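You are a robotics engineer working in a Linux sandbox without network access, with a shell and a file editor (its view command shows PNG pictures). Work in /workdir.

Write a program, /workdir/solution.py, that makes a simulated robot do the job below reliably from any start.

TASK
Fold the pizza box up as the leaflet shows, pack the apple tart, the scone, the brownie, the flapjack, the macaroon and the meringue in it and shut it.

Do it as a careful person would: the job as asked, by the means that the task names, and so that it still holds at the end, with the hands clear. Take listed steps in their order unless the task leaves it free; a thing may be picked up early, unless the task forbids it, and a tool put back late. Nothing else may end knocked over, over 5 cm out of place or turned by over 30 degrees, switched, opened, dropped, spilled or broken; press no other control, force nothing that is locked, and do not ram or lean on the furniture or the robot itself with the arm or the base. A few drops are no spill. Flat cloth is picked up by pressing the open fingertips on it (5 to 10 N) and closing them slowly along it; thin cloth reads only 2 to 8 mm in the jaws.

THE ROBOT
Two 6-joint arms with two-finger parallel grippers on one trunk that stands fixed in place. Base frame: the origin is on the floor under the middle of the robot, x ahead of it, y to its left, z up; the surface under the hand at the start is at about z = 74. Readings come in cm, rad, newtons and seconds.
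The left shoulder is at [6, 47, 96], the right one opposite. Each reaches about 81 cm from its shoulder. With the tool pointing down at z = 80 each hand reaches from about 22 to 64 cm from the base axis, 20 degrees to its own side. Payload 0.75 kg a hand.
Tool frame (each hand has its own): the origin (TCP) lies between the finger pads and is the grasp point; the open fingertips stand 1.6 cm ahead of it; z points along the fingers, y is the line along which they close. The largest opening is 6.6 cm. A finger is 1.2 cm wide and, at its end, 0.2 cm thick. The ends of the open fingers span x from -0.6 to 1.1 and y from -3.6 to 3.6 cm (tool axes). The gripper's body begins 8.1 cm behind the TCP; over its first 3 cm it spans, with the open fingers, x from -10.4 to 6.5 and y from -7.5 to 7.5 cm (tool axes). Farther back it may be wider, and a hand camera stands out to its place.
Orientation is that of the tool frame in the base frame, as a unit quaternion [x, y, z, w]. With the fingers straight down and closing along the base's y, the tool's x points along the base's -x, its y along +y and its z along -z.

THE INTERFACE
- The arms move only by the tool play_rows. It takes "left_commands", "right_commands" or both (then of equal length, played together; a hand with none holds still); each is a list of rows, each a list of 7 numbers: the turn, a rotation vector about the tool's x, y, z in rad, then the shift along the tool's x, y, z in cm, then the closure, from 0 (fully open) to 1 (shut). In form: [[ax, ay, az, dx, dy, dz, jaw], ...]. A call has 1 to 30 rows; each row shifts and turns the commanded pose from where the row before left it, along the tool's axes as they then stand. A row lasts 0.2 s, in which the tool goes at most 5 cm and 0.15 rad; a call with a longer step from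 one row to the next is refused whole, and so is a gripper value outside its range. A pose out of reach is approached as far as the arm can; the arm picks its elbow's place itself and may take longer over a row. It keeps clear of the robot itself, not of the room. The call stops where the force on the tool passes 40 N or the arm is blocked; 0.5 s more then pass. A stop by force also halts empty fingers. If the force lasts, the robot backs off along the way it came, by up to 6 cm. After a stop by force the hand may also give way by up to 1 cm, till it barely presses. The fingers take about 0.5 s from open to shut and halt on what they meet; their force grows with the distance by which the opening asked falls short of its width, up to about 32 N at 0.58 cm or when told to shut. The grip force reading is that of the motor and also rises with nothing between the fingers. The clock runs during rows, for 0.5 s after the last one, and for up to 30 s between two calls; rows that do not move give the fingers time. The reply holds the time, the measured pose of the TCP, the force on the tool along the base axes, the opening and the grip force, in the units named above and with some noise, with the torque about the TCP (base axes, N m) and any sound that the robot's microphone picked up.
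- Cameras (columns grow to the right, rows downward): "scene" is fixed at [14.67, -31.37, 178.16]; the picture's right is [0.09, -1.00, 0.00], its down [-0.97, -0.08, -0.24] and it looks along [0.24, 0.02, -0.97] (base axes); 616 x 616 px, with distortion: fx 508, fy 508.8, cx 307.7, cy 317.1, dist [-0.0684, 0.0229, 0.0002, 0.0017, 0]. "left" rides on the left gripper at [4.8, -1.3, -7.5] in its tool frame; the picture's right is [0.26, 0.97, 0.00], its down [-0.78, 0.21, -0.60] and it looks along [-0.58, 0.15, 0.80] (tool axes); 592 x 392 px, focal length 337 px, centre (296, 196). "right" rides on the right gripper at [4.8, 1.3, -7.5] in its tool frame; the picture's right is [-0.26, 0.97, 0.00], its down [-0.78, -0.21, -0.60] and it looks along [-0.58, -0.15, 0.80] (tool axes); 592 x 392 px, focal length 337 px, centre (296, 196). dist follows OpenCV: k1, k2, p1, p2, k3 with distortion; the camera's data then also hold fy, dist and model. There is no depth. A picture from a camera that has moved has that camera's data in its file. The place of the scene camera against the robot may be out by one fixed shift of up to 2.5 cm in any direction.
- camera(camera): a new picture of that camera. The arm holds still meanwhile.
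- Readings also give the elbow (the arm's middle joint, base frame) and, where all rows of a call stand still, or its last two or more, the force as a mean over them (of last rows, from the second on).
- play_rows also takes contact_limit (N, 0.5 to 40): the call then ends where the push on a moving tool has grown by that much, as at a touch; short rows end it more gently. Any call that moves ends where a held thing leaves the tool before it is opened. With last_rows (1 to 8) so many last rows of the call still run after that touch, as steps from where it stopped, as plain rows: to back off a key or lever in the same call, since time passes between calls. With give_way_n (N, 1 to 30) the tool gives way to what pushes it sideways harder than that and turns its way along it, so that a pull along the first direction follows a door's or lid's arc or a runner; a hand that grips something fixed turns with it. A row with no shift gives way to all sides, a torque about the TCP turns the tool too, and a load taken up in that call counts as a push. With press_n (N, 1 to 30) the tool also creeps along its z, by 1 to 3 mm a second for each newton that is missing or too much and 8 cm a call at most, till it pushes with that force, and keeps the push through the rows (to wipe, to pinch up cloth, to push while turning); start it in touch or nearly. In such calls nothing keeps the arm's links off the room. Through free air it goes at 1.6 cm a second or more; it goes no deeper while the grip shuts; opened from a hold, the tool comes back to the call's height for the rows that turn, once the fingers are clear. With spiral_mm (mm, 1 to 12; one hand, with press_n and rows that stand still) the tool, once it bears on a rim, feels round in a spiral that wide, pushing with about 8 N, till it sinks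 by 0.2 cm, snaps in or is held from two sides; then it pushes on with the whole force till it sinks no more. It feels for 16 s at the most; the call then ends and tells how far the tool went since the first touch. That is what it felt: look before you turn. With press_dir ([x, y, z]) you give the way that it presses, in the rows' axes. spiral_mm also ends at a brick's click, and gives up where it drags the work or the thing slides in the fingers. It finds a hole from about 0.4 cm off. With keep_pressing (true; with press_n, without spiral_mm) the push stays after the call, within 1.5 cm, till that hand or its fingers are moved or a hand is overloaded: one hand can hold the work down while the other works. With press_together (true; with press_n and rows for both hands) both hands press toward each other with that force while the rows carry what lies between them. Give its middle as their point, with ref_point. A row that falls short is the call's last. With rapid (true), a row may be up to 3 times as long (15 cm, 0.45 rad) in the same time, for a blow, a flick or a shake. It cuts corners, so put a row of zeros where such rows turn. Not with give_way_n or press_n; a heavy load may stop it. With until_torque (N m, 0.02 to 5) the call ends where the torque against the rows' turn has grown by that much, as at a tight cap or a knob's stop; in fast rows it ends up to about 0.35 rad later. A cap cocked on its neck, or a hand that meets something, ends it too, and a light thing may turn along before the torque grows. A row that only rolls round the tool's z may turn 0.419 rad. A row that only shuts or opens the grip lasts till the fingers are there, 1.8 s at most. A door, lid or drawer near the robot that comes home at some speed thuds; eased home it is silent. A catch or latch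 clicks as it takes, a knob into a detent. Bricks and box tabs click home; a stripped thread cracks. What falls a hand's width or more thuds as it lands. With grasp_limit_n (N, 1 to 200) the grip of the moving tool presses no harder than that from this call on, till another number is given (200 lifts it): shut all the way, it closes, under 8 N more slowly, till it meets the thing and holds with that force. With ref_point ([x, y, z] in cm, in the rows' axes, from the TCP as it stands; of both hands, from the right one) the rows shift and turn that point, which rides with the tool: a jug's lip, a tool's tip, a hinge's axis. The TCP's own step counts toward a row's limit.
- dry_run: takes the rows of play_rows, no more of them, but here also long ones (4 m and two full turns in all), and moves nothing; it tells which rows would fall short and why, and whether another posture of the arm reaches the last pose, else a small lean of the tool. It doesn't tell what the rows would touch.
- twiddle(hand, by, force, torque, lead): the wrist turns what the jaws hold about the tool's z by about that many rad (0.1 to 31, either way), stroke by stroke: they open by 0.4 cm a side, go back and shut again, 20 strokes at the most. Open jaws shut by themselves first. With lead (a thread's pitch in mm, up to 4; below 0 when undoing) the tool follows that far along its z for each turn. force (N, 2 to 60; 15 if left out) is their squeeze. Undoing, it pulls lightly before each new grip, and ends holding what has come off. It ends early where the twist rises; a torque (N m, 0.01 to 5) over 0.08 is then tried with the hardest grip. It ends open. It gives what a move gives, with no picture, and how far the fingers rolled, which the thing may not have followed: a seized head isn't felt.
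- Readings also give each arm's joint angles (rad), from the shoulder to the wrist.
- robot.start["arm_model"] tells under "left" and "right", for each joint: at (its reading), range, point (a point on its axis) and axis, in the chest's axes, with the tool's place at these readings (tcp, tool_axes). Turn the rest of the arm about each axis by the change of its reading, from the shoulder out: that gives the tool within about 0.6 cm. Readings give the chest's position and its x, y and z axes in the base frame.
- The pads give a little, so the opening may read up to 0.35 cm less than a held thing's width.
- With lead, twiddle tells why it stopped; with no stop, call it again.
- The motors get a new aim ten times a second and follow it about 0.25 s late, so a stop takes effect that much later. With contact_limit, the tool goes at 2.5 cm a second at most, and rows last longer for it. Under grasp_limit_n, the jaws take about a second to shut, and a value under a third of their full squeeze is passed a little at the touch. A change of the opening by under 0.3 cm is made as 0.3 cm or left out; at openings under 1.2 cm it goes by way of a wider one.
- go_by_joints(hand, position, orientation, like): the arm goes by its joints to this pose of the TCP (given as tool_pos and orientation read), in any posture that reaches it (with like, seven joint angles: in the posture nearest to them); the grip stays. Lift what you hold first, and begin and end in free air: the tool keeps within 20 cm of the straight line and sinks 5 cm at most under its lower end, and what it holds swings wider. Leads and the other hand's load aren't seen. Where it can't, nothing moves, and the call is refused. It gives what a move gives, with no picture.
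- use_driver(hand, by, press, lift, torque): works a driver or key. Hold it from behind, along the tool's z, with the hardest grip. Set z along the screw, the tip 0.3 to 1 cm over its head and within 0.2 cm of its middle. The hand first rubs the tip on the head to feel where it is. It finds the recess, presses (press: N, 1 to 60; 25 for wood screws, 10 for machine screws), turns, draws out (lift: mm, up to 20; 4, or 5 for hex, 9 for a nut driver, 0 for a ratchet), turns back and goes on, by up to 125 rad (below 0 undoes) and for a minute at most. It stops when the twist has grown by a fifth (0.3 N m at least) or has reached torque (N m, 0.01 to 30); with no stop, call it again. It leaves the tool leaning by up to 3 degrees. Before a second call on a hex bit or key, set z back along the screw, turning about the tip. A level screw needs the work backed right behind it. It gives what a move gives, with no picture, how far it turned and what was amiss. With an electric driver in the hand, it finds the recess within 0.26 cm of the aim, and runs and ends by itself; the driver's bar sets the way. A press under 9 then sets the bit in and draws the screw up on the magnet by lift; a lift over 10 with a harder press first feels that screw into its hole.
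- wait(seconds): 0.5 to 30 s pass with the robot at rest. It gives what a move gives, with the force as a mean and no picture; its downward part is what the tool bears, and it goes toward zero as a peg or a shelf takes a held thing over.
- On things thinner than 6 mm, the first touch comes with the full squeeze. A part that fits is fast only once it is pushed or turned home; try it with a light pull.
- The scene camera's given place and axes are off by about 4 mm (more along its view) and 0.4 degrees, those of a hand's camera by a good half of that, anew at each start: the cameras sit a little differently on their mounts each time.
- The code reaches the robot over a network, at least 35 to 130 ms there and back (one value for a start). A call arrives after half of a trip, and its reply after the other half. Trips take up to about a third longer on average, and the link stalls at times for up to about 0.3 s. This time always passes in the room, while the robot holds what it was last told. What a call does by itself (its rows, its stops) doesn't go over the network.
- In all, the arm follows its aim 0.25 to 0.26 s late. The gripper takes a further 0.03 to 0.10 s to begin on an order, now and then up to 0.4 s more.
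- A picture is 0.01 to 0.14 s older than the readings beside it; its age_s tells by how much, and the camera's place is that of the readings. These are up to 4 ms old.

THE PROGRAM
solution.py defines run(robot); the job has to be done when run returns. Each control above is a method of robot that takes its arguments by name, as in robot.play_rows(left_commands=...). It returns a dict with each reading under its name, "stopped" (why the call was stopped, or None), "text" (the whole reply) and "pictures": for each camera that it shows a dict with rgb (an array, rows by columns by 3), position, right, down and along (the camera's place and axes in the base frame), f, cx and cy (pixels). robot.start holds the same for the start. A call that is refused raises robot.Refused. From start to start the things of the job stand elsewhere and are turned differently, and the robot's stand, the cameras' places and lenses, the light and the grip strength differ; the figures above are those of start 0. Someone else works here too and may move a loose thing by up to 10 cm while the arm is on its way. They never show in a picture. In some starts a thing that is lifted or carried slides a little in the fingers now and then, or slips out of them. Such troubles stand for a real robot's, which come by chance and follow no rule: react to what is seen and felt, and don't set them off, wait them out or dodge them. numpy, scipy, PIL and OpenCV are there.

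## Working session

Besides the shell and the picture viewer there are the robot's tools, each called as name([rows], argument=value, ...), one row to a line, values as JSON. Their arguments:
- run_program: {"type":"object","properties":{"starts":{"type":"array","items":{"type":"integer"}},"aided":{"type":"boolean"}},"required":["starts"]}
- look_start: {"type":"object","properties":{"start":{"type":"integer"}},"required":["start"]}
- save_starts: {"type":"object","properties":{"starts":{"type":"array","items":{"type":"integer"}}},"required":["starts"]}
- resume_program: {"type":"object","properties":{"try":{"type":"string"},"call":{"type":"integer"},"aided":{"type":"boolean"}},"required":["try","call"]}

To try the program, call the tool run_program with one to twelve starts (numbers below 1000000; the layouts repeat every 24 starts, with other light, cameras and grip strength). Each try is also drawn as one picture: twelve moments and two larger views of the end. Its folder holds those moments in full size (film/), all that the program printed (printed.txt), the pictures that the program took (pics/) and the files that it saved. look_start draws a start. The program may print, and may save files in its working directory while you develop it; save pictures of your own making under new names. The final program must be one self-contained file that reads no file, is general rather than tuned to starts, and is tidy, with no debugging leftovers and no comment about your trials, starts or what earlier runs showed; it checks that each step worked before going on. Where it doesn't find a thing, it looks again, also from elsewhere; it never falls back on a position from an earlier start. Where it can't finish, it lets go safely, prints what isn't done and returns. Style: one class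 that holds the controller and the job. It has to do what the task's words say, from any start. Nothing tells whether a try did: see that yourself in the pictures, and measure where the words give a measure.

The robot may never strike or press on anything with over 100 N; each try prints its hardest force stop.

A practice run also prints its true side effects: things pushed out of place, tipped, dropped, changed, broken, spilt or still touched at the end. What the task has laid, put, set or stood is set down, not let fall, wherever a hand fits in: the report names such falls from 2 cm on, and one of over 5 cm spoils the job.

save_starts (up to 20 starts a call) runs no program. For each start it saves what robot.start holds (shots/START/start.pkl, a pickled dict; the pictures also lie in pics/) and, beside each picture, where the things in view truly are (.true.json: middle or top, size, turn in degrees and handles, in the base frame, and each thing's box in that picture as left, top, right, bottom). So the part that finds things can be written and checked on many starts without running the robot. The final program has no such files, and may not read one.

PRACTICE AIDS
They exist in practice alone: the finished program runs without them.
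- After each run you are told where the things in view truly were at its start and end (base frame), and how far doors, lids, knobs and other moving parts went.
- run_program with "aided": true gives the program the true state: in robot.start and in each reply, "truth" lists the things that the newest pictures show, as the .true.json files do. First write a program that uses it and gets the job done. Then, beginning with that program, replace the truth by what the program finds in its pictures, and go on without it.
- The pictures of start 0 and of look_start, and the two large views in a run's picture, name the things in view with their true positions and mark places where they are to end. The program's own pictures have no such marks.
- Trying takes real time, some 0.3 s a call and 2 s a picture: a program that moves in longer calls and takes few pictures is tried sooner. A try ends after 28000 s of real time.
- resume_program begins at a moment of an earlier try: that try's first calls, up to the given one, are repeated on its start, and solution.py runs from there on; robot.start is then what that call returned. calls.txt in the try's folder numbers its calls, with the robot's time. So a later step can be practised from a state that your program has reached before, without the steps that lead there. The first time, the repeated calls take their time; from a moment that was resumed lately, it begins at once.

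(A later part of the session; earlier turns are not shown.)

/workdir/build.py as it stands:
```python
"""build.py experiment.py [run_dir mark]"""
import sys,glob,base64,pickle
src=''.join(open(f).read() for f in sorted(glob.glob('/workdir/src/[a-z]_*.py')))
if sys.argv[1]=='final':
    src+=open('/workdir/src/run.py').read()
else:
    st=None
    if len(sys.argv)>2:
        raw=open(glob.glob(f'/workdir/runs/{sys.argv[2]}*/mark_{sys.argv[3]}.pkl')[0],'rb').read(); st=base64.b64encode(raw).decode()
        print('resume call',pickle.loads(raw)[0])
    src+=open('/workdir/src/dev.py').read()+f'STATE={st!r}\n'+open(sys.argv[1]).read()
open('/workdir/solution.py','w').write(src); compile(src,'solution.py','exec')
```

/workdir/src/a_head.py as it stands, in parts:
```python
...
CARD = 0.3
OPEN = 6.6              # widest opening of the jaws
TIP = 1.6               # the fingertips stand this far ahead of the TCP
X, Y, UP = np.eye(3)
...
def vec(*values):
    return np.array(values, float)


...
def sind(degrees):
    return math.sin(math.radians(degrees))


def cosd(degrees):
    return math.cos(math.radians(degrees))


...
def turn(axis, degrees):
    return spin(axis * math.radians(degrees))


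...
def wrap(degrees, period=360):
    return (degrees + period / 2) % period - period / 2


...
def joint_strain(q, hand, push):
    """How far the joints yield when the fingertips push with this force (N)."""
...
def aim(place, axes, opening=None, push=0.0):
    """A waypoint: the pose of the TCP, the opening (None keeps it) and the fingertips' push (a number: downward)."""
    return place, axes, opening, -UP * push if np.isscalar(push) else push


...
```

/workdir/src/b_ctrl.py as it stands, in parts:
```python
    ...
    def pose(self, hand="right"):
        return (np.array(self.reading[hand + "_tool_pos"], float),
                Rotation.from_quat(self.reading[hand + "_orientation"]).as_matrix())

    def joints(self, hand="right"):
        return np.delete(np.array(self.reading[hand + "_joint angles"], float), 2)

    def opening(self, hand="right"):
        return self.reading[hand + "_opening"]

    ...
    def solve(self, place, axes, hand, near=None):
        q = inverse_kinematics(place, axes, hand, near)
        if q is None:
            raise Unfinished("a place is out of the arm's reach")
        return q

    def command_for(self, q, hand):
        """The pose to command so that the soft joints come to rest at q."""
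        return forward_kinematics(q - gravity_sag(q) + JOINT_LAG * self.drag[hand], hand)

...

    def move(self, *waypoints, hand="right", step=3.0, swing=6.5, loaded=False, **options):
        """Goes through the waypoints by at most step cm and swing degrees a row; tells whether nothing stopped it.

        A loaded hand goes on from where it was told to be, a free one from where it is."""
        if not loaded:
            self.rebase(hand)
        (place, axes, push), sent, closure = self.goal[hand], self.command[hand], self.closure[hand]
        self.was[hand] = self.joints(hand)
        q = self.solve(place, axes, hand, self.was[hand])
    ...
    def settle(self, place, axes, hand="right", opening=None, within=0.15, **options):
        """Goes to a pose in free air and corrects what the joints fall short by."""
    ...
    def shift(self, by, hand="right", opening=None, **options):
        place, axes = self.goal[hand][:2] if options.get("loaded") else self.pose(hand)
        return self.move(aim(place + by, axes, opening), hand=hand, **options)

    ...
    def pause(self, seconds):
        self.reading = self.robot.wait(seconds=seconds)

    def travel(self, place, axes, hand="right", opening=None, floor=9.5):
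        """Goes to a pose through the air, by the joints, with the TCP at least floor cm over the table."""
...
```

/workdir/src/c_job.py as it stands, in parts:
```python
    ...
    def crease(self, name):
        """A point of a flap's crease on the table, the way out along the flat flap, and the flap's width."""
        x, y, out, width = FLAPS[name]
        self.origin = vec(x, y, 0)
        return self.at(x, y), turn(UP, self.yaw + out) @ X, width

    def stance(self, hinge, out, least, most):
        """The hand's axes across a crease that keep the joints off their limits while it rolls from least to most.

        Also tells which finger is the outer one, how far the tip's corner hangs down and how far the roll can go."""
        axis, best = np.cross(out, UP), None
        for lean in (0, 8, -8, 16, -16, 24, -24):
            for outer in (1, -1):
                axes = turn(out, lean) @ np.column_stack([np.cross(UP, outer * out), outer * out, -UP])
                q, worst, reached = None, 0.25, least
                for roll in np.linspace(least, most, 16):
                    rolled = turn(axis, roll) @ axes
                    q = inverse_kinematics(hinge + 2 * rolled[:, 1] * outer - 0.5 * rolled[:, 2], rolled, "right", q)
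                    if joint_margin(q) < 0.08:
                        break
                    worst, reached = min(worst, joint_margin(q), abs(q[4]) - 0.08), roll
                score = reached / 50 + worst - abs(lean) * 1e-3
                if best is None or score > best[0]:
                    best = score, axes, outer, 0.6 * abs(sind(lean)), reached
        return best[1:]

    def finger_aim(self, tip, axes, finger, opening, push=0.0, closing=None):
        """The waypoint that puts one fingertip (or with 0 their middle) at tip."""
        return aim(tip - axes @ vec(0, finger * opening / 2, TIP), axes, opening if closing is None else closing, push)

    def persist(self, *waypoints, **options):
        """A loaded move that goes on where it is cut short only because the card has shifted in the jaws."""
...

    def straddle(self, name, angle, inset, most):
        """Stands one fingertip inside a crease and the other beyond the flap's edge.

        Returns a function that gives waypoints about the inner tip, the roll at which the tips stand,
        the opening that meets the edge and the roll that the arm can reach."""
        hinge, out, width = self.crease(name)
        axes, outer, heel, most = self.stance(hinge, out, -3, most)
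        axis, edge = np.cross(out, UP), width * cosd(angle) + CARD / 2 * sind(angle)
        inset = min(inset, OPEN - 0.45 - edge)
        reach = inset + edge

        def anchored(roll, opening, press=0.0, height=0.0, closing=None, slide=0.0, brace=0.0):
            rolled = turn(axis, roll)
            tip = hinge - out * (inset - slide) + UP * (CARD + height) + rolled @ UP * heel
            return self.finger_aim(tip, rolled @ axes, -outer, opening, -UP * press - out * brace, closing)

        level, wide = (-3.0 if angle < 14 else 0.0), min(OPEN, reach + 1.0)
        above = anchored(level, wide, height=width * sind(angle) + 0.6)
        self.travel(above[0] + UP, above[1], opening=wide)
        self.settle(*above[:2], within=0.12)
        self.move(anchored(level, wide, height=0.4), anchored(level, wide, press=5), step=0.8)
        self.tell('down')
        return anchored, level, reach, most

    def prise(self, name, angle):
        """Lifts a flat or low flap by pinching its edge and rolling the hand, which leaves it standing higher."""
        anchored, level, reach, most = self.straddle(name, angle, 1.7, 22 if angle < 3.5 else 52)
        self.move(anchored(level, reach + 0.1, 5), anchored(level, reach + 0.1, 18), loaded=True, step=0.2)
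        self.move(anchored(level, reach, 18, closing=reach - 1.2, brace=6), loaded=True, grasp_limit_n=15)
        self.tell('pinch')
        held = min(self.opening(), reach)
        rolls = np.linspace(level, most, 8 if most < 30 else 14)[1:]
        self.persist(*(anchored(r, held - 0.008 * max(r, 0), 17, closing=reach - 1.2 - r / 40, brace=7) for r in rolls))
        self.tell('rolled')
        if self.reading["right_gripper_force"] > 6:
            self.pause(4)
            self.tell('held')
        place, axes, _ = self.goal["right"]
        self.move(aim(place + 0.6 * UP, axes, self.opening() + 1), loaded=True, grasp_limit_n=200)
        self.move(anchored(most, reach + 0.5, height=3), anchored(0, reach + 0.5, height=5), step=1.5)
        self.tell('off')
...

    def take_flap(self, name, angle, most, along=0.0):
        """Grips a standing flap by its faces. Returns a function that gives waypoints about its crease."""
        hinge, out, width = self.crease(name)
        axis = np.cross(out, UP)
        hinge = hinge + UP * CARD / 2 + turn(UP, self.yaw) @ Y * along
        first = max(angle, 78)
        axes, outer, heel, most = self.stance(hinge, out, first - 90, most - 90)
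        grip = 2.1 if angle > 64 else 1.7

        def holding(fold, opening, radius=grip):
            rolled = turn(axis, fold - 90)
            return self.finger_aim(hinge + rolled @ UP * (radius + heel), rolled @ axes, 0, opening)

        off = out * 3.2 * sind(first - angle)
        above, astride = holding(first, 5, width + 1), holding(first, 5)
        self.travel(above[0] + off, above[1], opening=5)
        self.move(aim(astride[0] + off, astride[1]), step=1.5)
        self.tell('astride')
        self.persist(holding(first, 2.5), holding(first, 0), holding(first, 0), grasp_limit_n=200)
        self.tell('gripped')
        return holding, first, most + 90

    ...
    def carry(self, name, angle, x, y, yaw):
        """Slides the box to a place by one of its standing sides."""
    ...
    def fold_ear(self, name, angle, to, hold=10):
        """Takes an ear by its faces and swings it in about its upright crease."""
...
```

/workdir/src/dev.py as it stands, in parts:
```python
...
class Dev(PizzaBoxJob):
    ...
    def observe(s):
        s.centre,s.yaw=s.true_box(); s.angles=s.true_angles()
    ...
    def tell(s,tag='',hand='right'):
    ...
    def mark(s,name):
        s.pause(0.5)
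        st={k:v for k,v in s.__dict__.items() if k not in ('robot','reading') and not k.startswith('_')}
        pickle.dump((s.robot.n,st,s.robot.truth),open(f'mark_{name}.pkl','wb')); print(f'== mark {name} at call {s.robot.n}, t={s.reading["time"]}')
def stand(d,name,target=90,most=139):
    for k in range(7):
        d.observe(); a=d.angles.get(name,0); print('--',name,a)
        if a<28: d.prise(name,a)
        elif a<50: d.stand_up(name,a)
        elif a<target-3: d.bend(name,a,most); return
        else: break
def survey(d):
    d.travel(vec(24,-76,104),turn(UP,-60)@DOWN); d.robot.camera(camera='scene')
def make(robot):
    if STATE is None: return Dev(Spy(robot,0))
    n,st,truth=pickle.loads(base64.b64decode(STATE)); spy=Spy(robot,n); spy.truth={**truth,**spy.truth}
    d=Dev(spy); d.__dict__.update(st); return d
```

```bash
cd /workdir; cut -c1-150 runs/021_start9/printed.txt | head -88
```

```text
-- right side 0.0
6 down: op 6.55/0 F [-2  0 14] M [-0.05 -0.35  0.  ] tips [-0.93 -0.09  0.32][ 5.61 -0.06  0.02] box 51.5,-33.4,176.1 
8 pinch: op 5.07/4 F [-5  0  7] M [-0.02  0.06 -0.08] tips [-0.06 -0.13  0.33][ 5.   -0.14  0.07] box 51.8,-33.4,176.4 
9 rolled: op 4.54/0 F [-10   0  17] M [-0.07 -0.16 -0.01] tips [ 0.08 -0.35  0.29][ 4.28 -0.34  2.03] box 52.3,-33.3,176.7 
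11 off: op 6.61/0 F [ 4  1 -2] M [ 0.04  0.05 -0.03] tips [-0.06  0.1   5.35][6.55 0.11 5.39] box 52.5,-33.4,176.1 
-- right side 0.9
16 down: op 6.58/0 F [-1  0  8] M [-0.07 -0.1  -0.06] tips [-0.97  0.09  0.36][5.6  0.06 0.05] box 52.5,-33.4,176.1 
18 pinch: op 5.88/12 F [-8 -2 12] M [ 0.04 -0.39 -0.03] tips [-0.9   0.11  0.32][4.97 0.08 0.02] box 52.4,-33.4,176.2 
19 rolled: op 4.54/0 F [-8 -2 11] M [ 0.   -0.15 -0.03] tips [ 0.2  -0.08  0.27][ 4.42 -0.09  1.96] box 53.3,-33.4,176.1 
21 off: op 6.61/0 F [ 4  1 -2] M [-0.01  0.11 -0.01] tips [ 0.36 -0.06  5.36][ 6.97 -0.01  5.34] box 53.8,-33.5,175.8 
-- right side 0.0
24 down: op 6.61/0 F [-1  0 15] M [-0.01  0.63  0.02] tips [-1.13  0.    0.33][ 5.47 -0.03 -0.01] box 53.8,-33.5,175.8 
26 pinch: op 5.77/12 F [-12  -2  17] M [-0.04 -0.41 -0.1 ] tips [-0.8   0.04  0.33][4.97 0.03 0.02] box 54.1,-33.5,175.7 
27 rolled: op 4.26/0 F [-6  1 11] M [ 0.02 -0.19  0.05] tips [-0.09 -0.12  0.33][ 3.87 -0.07  1.9 ] box 54.6,-33.5,175.2 Rs=6
29 off: op 6.61/0 F [ 4  2 -2] M [ 0.02  0.12 -0.03] tips [-0.72  0.04  5.77][5.89 0.07 5.75] box 54.6,-33.5,175.2 Rs=6
-- right side 6.4
33 down: op 6.61/0 F [-2  0 10] M [-0.03 -0.2   0.05] tips [-1.05  0.14  0.77][5.55 0.18 0.46] box 54.6,-33.5,175.2 Rs=6
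35 pinch: op 5.60/10 F [-11  -1  16] M [-0.12 -0.39 -0.09] tips [-0.94  0.15  0.76][4.66 0.19 0.47] box 54.5,-33.5,175.2 Rs=6
36 rolled: op 4.51/13 F [-9  1 16] M [ 0.1  -0.12  0.05] tips [-0.37 -0.28  0.83][ 2.43 -0.18  4.37] box 55.4,-33.6,174.8 Rs=60
37 held: op 4.48/15 F [-9  0 18] M [ 0.03 -0.03  0.05] tips [-0.39 -0.25  0.85][ 2.36 -0.19  4.39] box 55.4,-33.6,174.8 Rs=60
39 off: op 6.61/0 F [ 4  0 -2] M [0.03 0.05 0.07] tips [-0.43  0.08  6.03][6.18 0.18 6.04] box 55.5,-33.7,174.7 Rs=32
-- right side 31.6
44 down: op 6.08/0 F [ 0 -1 11] M [-0.06 -0.18 -0.03] tips [-0.6   0.17  0.33][5.48 0.2  0.35] box 55.5,-33.7,174.6 Rs=32
  [45] STOP stopped in row 10 (right hand): the held thing left the tool; the commanded pose is now the measured one
46 closed: op 0.50/3 F [-4 -1  1] M [ 0.04 -0.25 -0.08] tips [-0.11  0.13  0.44][0.39 0.12 0.44] box 55.5,-33.4,175.8 Rs=82
47 rolled: op 0.22/32 F [-6  0  2] M [-0.08 -0.51 -0.03] tips [-0.11  0.    0.94][0.1 0.  1. ] box 55.8,-33.2,175.2 z74.5 t2 Rs=101 Ls=2
48 held: op 0.20/32 F [-3  0  2] M [-0.08 -0.31 -0.05] tips [-0.14  0.    0.95][0.05 0.   1.01] box 55.9,-33.2,175.4 z74.5 t2 Rs=103 Ls=2
49 off: op 3.44/0 F [-1  0 -1] M [ 0.03 -0.07  0.03] tips [-0.63  0.13  7.11][2.8  0.08 7.05] box 56.0,-33.4,175.4 Rs=60
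-- right side 59.7
51 astride: op 5.04/0 F [-2 -2  1] M [-0.04  0.09 -0.02] tips [-1.    4.13  2.24][3.94 4.13 1.21] box 56.0,-33.4,175.3 Rs=60
52 gripped: op 0.20/32 F [-6 -1  6] M [ 0.18 -0.16 -0.04] tips [0.32 4.07 1.86][0.51 4.07 1.82] box 56.0,-33.2,176.2 Rs=78
53 carried: op 0.20/32 F [ 4  1 -1] M [-0.12 -0.02  0.11] tips [0.24 4.17 1.93][0.43 4.16 1.89] box 42.7,-42.1,183.6 Rs=78
54 off: op 3.98/0 F [ 1  0 -3] M [ 0.01 -0.1   0.  ] tips [-1.18  4.34  7.19][2.7  4.09 6.34] box 42.7,-42.1,183.6 Rs=60
== mark carried at call 55, t=103.7
-- right side 59.8
57 astride: op 4.98/0 F [-3 -1  1] M [-0.06  0.03 -0.04] tips [-0.83  0.07  2.56][4.05 0.08 1.56] box 42.7,-42.1,183.6 Rs=60
58 gripped: op 0.20/33 F [-10   0  17] M [ 0.16  0.01 -0.11] tips [0.77 0.   2.19][0.97 0.   2.15] box 43.2,-42.0,183.6 Rs=78
59 bent 139.0: op 0.20/32 F [-2  0  3] M [ 0.   -0.38  0.16] tips [-1.39 -0.27  1.32][-1.26 -0.27  1.47] box 43.0,-42.0,184.6 Rs=137
60 held: op 0.20/32 F [-2  0  2] M [-0.01 -0.22  0.11] tips [-1.45 -0.26  1.27][-1.32 -0.26  1.42] box 43.0,-42.0,184.5 Rfe=-5 Rs=138 Rbe=-5
62 off: op 3.00/0 F [-1  0 -3] M [ 0.07 -0.07  0.05] tips [-0.66 -0.07  6.84][ 2.33 -0.11  6.58] box 43.0,-42.1,184.6 Rs=82
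-- left side 0.8
66 down: op 6.55/0 F [ 0  0 12] M [ 0.01 -0.24  0.03] tips [ 1.36 -0.01  0.49][-5.18 -0.06  0.14] box 43.0,-42.1,184.6 Rs=82
68 pinch: op 5.54/5 F [18  3 20] M [ 0.06 -0.83  0.05] tips [0.4  0.08 0.3 ][-5.13  0.06  0.1 ] box 42.6,-42.2,185.2 Rs=82
69 rolled: op 4.42/0 F [ 6 -2 18] M [-0.1   0.36  0.16] tips [-0.18  0.47  0.45][-4.31  0.6   2.03] box 40.9,-42.6,186.7 Rs=82
71 off: op 6.61/0 F [-5 -1  1] M [ 0.03 -0.09 -0.03] tips [-1.27  0.01  5.83][-7.88  0.25  5.92] box 40.9,-42.6,186.8 Rs=82
-- left side 0.2
75 down: op 6.55/0 F [ 0 -1 10] M [ 0.11 -0.23  0.01] tips [ 1.22 -0.    0.59][-5.32 -0.01  0.22] box 40.9,-42.6,186.8 Rs=82
77 pinch: op 5.18/4 F [12  2 22] M [ 0.14 -0.66 -0.02] tips [-0.01  0.1   0.45][-5.18  0.15  0.18] box 40.0,-42.8,188.0 Rs=82
78 rolled: op 4.28/0 F [ 4 -3 21] M [-0.03  0.4   0.12] tips [-0.16  0.58  0.48][-4.15  0.74  2.01] box 39.0,-43.0,188.3 Rs=82
80 off: op 6.61/0 F [-5  1  0] M [-0.01 -0.09 -0.01] tips [-0.76 -0.07  5.33][-7.37  0.11  5.33] box 38.9,-43.0,188.3 Rs=82
-- left side 1.1
85 down: op 6.58/0 F [0 0 8] M [ 0.05 -0.19  0.  ] tips [1.08 0.11 0.54][-5.49  0.07  0.23] box 38.9,-43.0,188.3 Rs=82
87 pinch: op 5.15/2 F [ 4  0 26] M [ 0.17 -0.87 -0.03] tips [-0.05  0.26  0.44][-5.2   0.25  0.19] box 38.2,-43.1,189.3 Rs=82
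88 rolled: op 4.76/11 F [ 6 -3 20] M [-0.12  0.62  0.15] tips [-0.18  0.7   0.48][-4.6   0.85  2.24] box 37.2,-43.4,189.6 Rs=82 Ls=25
89 held: op 4.76/12 F [ 7 -2 20] M [-0.08  0.48  0.15] tips [-0.16  0.72  0.48][-4.58  0.86  2.24] box 37.2,-43.4,189.6 Rs=82 Ls=25
91 off: op 6.55/0 F [-4 -1  1] M [ 0.02 -0.04  0.01] tips [-0.68  0.09  5.41][-7.23  0.24  5.4 ] box 37.1,-43.4,189.6 Rs=82 Ls=9
-- left side 8.8
94 down: op 6.55/0 F [ 1  0 11] M [ 0.06 -0.23  0.  ] tips [ 1.36 -0.    0.6 ][-5.18 -0.03  0.25] box 37.1,-43.4,189.6 Rs=82 Ls=9
96 pinch: op 5.46/6 F [16  1 20] M [ 0.11 -0.65  0.01] tips [0.36 0.06 0.39][-5.1   0.09  0.2 ] box 36.7,-43.5,190.2 Rs=81 Ls=9
97 rolled: op 4.56/13 F [-3 -5 30] M [-0.25  0.49  0.18] tips [0.36 0.74 0.28][-2.53  0.88  3.8 ] box 35.2,-43.9,190.9 Rs=81 Ls=63
98 held: op 4.54/16 F [ 0 -5 32] M [-0.22  0.3  -0.05] tips [0.35 0.71 0.3 ][-2.52  0.88  3.82] box 35.2,-43.9,190.9 Rs=81 Ls=63
100 off: op 6.58/0 F [-4  0  0] M [ 0.05 -0.03 -0.05] tips [-0.72  0.14  5.8 ][-7.3   0.25  5.88] box 35.5,-43.6,190.7 Rs=81 Ls=32
-- left side 32.5
103 down: op 6.05/0 F [2 0 6] M [-0.04  0.25  0.05] tips [1.01 0.04 0.39][-5.04  0.05  0.36] box 35.5,-43.6,190.7 Rs=81 Ls=32
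  [104] STOP stopped in row 10 (right hand): the held thing left the tool; the commanded pose is now the measured one
105 closed: op 0.45/2 F [4 0 4] M [ 0.    0.   -0.06] tips [-0.04  0.1   0.42][-0.49  0.12  0.42] box 35.2,-43.9,192.6 Rs=81 Ls=82
106 rolled: op 0.22/32 F [2 0 0] M [-0.25  0.48  0.13] tips [0.06 0.45 0.79][-0.14  0.46  0.86] box 35.5,-43.7,193.3 z74.3 t1 Rs=81 Ls=101
107 held: op 0.20/32 F [3 0 0] M [-0.16  0.27  0.08] tips [0.08 0.45 0.91][-0.11  0.46  0.97] box 35.5,-43.7,193.3 z74.4 t1 Rs=81 Ls=104
108 off: op 3.56/0 F [ 0  0 -1] M [ 0.02 -0.09 -0.03] tips [0.06 0.39 7.08][-3.5   0.5   7.14] box 35.1,-43.8,192.6 Rs=81 Ls=60
-- left side 60.0
110 astride: op 5.04/0 F [1 0 1] M [0.01 0.1  0.  ] tips [ 0.56 -0.09  2.69][-4.38 -0.07  1.69] box 35.1,-43.8,192.6 Rs=81 Ls=60
111 gripped: op 0.20/32 F [ 4  0 -2] M [-0.14  0.13 -0.01] tips [-0.49 -0.16  2.  ][-0.68 -0.16  1.96] box 35.4,-43.9,193.3 Rs=81 Ls=77
112 bent 139.0: op 0.22/32 F [ 2 -1  5] M [-0.02  0.32  0.36] tips [1.83 0.82 1.14][1.68 0.83 1.31] box 35.6,-43.4,196.6 Rs=81 Ls=137 Lfe=-2 Lbe=-2
113 held: op 0.20/32 F [ 1 -1  3] M [-0.2   0.17  0.11] tips [1.86 0.8  1.11][1.73 0.8  1.26] box 35.5,-43.4,196.6 Rs=81 Ls=138 Lfe=-6 Lbe=-6
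115 off: op 2.97/0 F [ 0  1 -2] M [ 0.05 -0.07  0.  ] tips [0.9  0.26 6.98][-2.06  0.34  6.75] box 35.2,-43.7,193.9 Rs=81 Ls=82
== mark sides at call 116, t=244.9
   finger -1 -0.8230874712416365 0.38528538902255605
  [119] !! right hand out of reach, approached as far as the arm can: row 1 (row 1: the arm would meet the robot's body; short by 1.3 cm and 0.0 rad)
119 astride: op 2.97/0 F [0 0 2] M [-0.08  0.11 -0.05] tips [-0.72 -3.25  6.48][ 2.22 -3.23  6.02] box 35.2,-43.7,193.9 Rs=81 Ls=82
120 gripped: op 0.00/25 F [1 1 1] M [-0.01 -0.03  0.01] tips [ 0.79 -3.25  6.21][ 0.79 -3.25  6.21] box 35.2,-43.7,193.9 Rs=81 Ls=82
121 ear 37: op 0.00/25 F [-2 -2  1] M [ 0.   -0.01 -0.01] tips [-1.25 -2.63  2.45][-1.25 -2.63  2.45] box 35.2,-43.7,193.9 Rs=69 Ls=82
122 ear 73: op 0.00/24 F [ 0 -1  0] M [-0.05  0.08 -0.04] tips [-2.67 -1.04  2.71][-2.67 -1.04  2.71] box 35.2,-43.7,193.9 Rs=69 Ls=82
123 ear 110: op 0.00/26 F [ 2  1 -2] M [-0.01  0.01 -0.04] tips [-2.69  1.02  2.78][-2.69  1.02  2.78] box 35.2,-43.7,193.9 Rs=69 Ls=82
124 ear 140: op 0.00/25 F [ 2  1 -3] M [-0.05 -0.04  0.05] tips [-1.73  2.36  2.7 ][-1.73  2.36  2.7 ] box 35.2,-43.7,193.9 Rs=69 Ls=82
126 back: op 0.00/25 F [-2 -1  1] M [0.02 0.06 0.03] tips [-2.67 -0.21  2.65][-2.67 -0.21  2.65] box 35.2,-43.7,193.9 Rs=69 Ls=82
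127 off: op 2.49/0 F [ 0  0 -2] M [ 0.03 -0.05  0.06] tips [-2.13  0.93  7.01][-1.94 -1.55  6.99] box 35.2,-43.7,193.9 Rs=69 Ls=82
== mark ear at call 128, t=280.3
```

```bash
cd /workdir; python3 - <<'EOF'
s=open('src/b_ctrl.py').read()
s=s.replace('''    def move(self, *waypoints''','''    def feel(self, hand="right"):
        """Takes a loaded hand's measured pose and push as the start of its next loaded move."""
        q, push = self.solve(*self.pose(hand), hand, self.joints(hand)), -self.force(hand)
        self.goal[hand] = (*self.pose(hand), push)
        self.command[hand] = self.command_for(q + joint_strain(q, hand, push), hand)

    def move(self, *waypoints''',1)
open('src/b_ctrl.py','w').write(s)
s=open('src/c_job.py').read()
s=s.replace("best = score, axes, outer, 0.6 * abs(sind(lean)), reached","best = score, axes, outer, max(0.6 * axes[2, 0], -1.1 * axes[2, 0]), reached")
a=s.index('    def straddle'); b=s.index('    def take_flap')
s=s[:a]+'''    def straddle(self, name, angle, inset, most):
        """Stands one fingertip inside a crease and the other beyond the flap's edge.

        Returns the way out, which finger is the outer one, the opening that meets the edge and the reachable roll."""
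        hinge, out, width = self.crease(name)
        axes, outer, heel, most = self.stance(hinge, out, -3, most)
        edge = width * cosd(angle) + CARD / 2 * sind(angle)
        inset = min(inset, OPEN - 0.5 - edge)
        wide, axes = min(OPEN, inset + edge + 1.0), turn(np.cross(out, UP), -2.3 if angle < 14 else 0) @ axes
        tip = hinge - out * inset + UP * (CARD + heel)
        above = self.finger_aim(tip + UP * (width * sind(angle) + 0.6), axes, -outer, wide)
        self.travel(above[0] + UP, axes, opening=wide)
        self.settle(*above[:2], within=0.12)
        self.move(self.finger_aim(tip + 0.4 * UP, axes, -outer, wide), self.finger_aim(tip, axes, -outer, wide, 5), step=0.8)
        self.tell('down')
        return out, outer, inset + edge, most

    def pivot(self, out, outer, press, roll=0.0, opening=None, closing=None, brace=0.0, slide=0.0, finger=-1, **options):
        """Rolls the hand and changes its opening about a fingertip that stays pressed where it is."""
        self.feel()
        (place, axes), now = self.pose(), self.opening()
        toe = vec(0.6 * -np.sign(axes[2, 0]) * min(1, abs(axes[2, 0]) * 10), 0, 0)
        tip = place + axes @ (toe + vec(0, finger * outer * now / 2, TIP))
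        to, start, push = now if opening is None else opening, self.goal["right"][2], -UP * press - out * brace
        count = math.ceil(max(abs(roll) / 4, abs(to - now) / 0.4, 1))
        way = []
        for part in np.arange(1, count + 1) / count:
            rolled, wide = turn(np.cross(out, UP), roll * part) @ axes, now + (to - now) * part
            goal = self.finger_aim(tip + out * slide * part - rolled @ toe, rolled, finger * outer, wide,
                                   start + (push - start) * min(1, 2 * part if count > 1 else 1), closing)
            way.append(goal if opening is not None or closing is not None else aim(*goal[:2], None, goal[3]))
        return self.persist(*way, **options)

    def bearing(self, out):
        """How far out from the TCP (cm) the table's push on the fingertips acts."""
        force, moment = self.force(), np.array(self.reading["right_moment"])
        return (100 * moment @ np.cross(out, UP) - TIP * force @ out) / max(force[2], 5.0)

    def level_tips(self, out, outer):
        """Rolls the hand until the inner tip bears the push and the outer one only just clears the table."""
        self.pivot(out, outer, 14)
        self.tell(f'level {self.bearing(out):.1f}')
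        limit = -0.3 * self.opening()
        for _ in range(8):
            if self.bearing(out) > limit:
                break
            self.pivot(out, outer, 14, roll=-0.9, finger=0)
            self.tell(f'level- {self.bearing(out):.1f}')
        for _ in range(10):
            if self.bearing(out) < limit:
                break
            self.pivot(out, outer, 14, roll=0.7, finger=0)
            self.tell(f'level+ {self.bearing(out):.1f}')

    def prise(self, name, angle):
        """Lifts a flat or low flap by pinching its edge and rolling the hand, which leaves it standing higher."""
        out, outer, reach, most = self.straddle(name, angle, 1.7, 22 if angle < 3.5 else 52)
        if angle < 14:
            self.level_tips(out, outer)
        self.pivot(out, outer, 22, opening=reach + 0.1)
        self.tell('near')
        self.pivot(out, outer, 24, closing=reach - 1.2, brace=5, grasp_limit_n=14)
        self.tell('pinch')
        steps = math.ceil(most / 12)
        for _ in range(steps):
            self.pivot(out, outer, 23, roll=(most + 2) / steps, closing=self.opening() - 1.0, brace=6)
            self.tell('rolled')
            if self.reading["right_gripper_force"] < 6:
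                break
        else:
            self.pause(4)
        self.pivot(out, outer, 3, opening=min(OPEN, self.opening() + 1.0), grasp_limit_n=200)
        self.shift(4 * UP, step=1.5)
        self.tell('off')

    def stand_up(self, name, angle):
        """Closes the jaws on a half-raised flap, which stands it up."""
        out, outer, reach, most = self.straddle(name, angle, 0.75, 18)
        self.pivot(out, outer, 10, opening=0.4, slide=0.5)
        self.tell('closed')
        self.pivot(out, outer, 3, roll=most, closing=0)
        self.tell('rolled')
        self.pause(8)
        self.pivot(out, outer, 3, roll=-most, closing=0)
        self.pivot(out, outer, 0, opening=3.5)
        self.shift(6 * UP, step=1.5)
        self.tell('off')

'''+s[b:]
open('src/c_job.py','w').write(s)
EOF
cat > tmp/e.py <<'EOF'
def place(d,x=43,y=-43,name='right side'):
    for i in range(2):
        d.observe()
        if np.linalg.norm(d.centre[:2]-(x,y))<2 and abs(wrap(d.yaw-180))<4: return
        d.carry(name,d.angles[name],x,y,180)
def run(robot):
    d=make(robot); survey(d); d.observe()
    order=['right side','left side'] if d.centre[0]>43 else ['left side','right side']
    stand(d,order[0],55); place(d,name=order[0]); d.mark('carried')
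    stand(d,order[0]); stand(d,order[1]); place(d); d.mark('sides')
    d.observe(); d.fold_ear('right front ear',0,140); d.mark('ear')
EOF
python3 build.py tmp/e.py
```

```text
(no output)
```

run_program(starts=[9], aided=true)

```text
start 9: the program crashed; ended at 251 s after 197 calls; force stops 0; side effects: none; picture: runs/022_start9/film.png
truly, at the start (base frame, cm): pizza box middle [51.5, -33.4, 74.1], turned 176.0 degrees; apple tart middle [40.4, 6.2, 74.9], turned -104.0 degrees; pizza box inside top [51.5, -33.5, 74.3], turned 176.0 degrees; scone middle [38.5, -1.5, 75.2], turned -29.0 degrees; brownie middle [49.2, 6.7, 75.0], turned -88.0 degrees; flapjack middle [49.5, 0.7, 74.9], turned -17.0 degrees; macaroon middle [58.0, 3.3, 75.2], turned -73.0 degrees; meringue middle [53.5, -8.6, 75.2], turned -98.0 degrees; folded green t-shirt middle [45.6, 86.1, 77.0], turned -89.0 degrees; folded blue t-shirt middle [46.1, 86.6, 75.0], turned -91.0 degrees; pizza box right front ear middle [40.2, -19.8, 74.1], turned to -0.0 degrees (shut 90.0, open 0.0); pizza box right side middle [39.4, -32.6, 74.1], turned to 0.0 degrees (shut 90.0, open 0.0); pizza box wall top middle [52.6, -17.9, 74.1], turned to -0.0 degrees (shut 90.0, open 0.0); pizza box inner wall middle [52.7, -15.1, 74.1], turned to 0.0 degrees (shut 90.0, open 0.0); pizza box front wall middle [52.4, -20.7, 74.1], turned to -0.0 degrees (shut 90.0, open 0.0); pizza box right back ear middle [38.6, -45.2, 74.1], turned to 0.0 degrees (shut 90.0, open 0.0)
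truly, at the end (base frame, cm): pizza box middle [59.4, -34.8, 74.2], turned 173.0 degrees; apple tart middle [40.4, 6.2, 74.9], turned -104.0 degrees; scone middle [38.5, -1.5, 75.2], turned -29.0 degrees; brownie middle [49.2, 6.7, 75.0], turned -88.0 degrees; flapjack middle [49.5, 0.7, 74.9], turned -17.0 degrees; macaroon middle [58.0, 3.3, 75.2], turned -73.0 degrees; meringue middle [53.5, -8.6, 75.2], turned -98.0 degrees; pizza box right side middle [47.3, -33.3, 74.2], turned to 0.0 degrees (shut 90.0, open 0.0); pizza box right back ear middle [45.8, -45.9, 74.2], turned to 0.4 degrees (shut 90.0, open 0.0); pizza box right front ear middle [48.8, -20.7, 74.2], turned to 0.2 degrees (shut 90.0, open 0.0); pizza box back wall middle [57.9, -47.4, 74.1], turned to -0.0 degrees (shut 90.0, open 0.0); pizza box front wall middle [60.9, -22.2, 74.2], turned to 0.0 degrees (shut 90.0, open 0.0); pizza box wall top middle [61.2, -19.4, 74.2], turned to -0.0 degrees (shut 90.0, open 0.0); pizza box inner wall middle [61.5, -16.6, 74.2], turned to 0.0 degrees (shut 90.0, open 0.0); pizza box right lid wing middle [45.3, -58.5, 74.2], turned to 0.1 degrees (shut 90.0, open 0.0); pizza box left side middle [71.5, -36.2, 74.2], turned to 0.0 degrees (shut 90.0, open 0.0)
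truly, parts that move: pizza box right front ear turns from 90 (shut) to 0 (open) degrees: -0 at the start, -0 to 0.2 on the way, 0.2 at the end; pizza box right side turns from 90 (shut) to 0 (open) degrees: 0 at the start, 0 to 14.2 on the way, 0 at the end; pizza box wall top turns from 90 (shut) to 0 (open) degrees: -0 at the start, -0 to -0 on the way, -0 at the end; pizza box inner wall turns from 90 (shut) to 0 (open) degrees: 0 at the start, 0 to 0 on the way, 0 at the end; pizza box front wall turns from 90 (shut) to 0 (open) degrees: -0 at the start, -0 to 0.2 on the way, 0 at the end; pizza box right back ear turns from 90 (shut) to 0 (open) degrees: 0 at the start, 0 to 0.4 on the way, 0.4 at the end; pizza box right lid wing turns from 90 (shut) to 0 (open) degrees: 0 at the start, 0 to 0.1 on the way, 0.1 at the end; pizza box lid flap turns from 90 (shut) to 0 (open) degrees: 0 at the start, 0 to 0 on the way, 0 at the end
.4,-34.7,172.9 
182 rolled: op 4.34/0 F [-1 -1 25] M [-0.07 -0.6   0.01] tips [0.17 0.67 0.21][4.45 0.59 0.89] box 58.6,-34.7,173.0 
184 off: op 5.32/0 F [ 1  1 -2] M [ 0.05 -0.06 -0.03] tips [0.66 0.68 3.51][5.89 0.57 4.46] box 58.7,-34.7,173.1 
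-- right side 0.0
189 down: op 6.55/0 F [-2 -1 12] M [-0.04 -0.21 -0.05] tips [-0.82  0.2   0.35][5.73 0.22 0.11] box 58.7,-34.7,173.0 
190 level -3.2: op 6.58/0 F [ 2  2 14] M [-0.06 -0.48  0.08] tips [-0.81  0.21  0.34][5.76 0.22 0.1 ] box 58.7,-34.7,173.0 
191 level- 5.5: op 6.58/0 F [4 0 6] M [-0.02  0.25  0.03] tips [-0.79  0.2   0.35][5.78 0.21 0.02] box 58.7,-34.7,173.0 
192 level+ -4.2: op 6.52/0 F [-8 -3 18] M [-0.07 -0.63 -0.01] tips [-0.84  0.2   0.29][5.67 0.21 0.05] box 58.8,-34.7,173.0 
193 near: op 6.30/2 F [ 7  3 26] M [-0.02 -0.89 -0.07] tips [-0.84  0.17  0.3 ][5.46 0.18 0.04] box 58.7,-34.7,173.2 
194 pinch: op 5.18/2 F [-6 -1  4] M [-0.03  0.    0.  ] tips [-0.19  0.2   0.36][4.98 0.21 0.14] box 59.0,-34.7,173.2 
195 rolled: op 4.12/0 F [ 0  2 28] M [-0.08 -0.65  0.04] tips [0.38 0.12 0.31][4.46 0.17 0.91] box 59.3,-34.8,173.0 
197 off: op 5.07/0 F [ 0  0 -2] M [ 0.06 -0.11  0.  ] tips [0.84 0.49 3.52][5.84 0.47 4.41] box 59.4,-34.8,173.1 
-- left side 0.0
Traceback (most recent call last):
  File "solution.py", line 550, in run
    stand(d,order[0]); stand(d,order[1]); place(d); d.mark('sides')
                       ~~~~~^^^^^^^^^^^^
  File "solution.py", line 530, in stand
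    if a<28: d.prise(name,a)
             ~~~~~~~^^^^^^^^
  File "solution.py", line 366, in prise
    out, outer, reach, most = self.straddle(name, angle, 1.7, 22 if angle < 3.5 else 52)
                              ~~~~~~~~~~~~~^^^^^^^^^^^^^^^^^^^^^^^^^^^^^^^^^^^^^^^^^^^^^
  File "solution.py", line 321, in straddle
    self.travel(above[0] + UP, axes, opening=wide)
    ~~~~~~~~~~~^^^^^^^^^^^^^^^^^^^^^^^^^^^^^^^^^^^
  File "solution.py", line 250, in travel
    first, last = self.solve(start, now_axes, hand, self.joints(hand)), self.solve(end, axes, hand)
                                                                        ~~~~~~~~~~^^^^^^^^^^^^^^^^^
  File "solution.py", line 160, in solve
    raise Unfinished("a place is out of the arm's reach")
<run_path>.Unfinished: a place is out of the arm's reach
```

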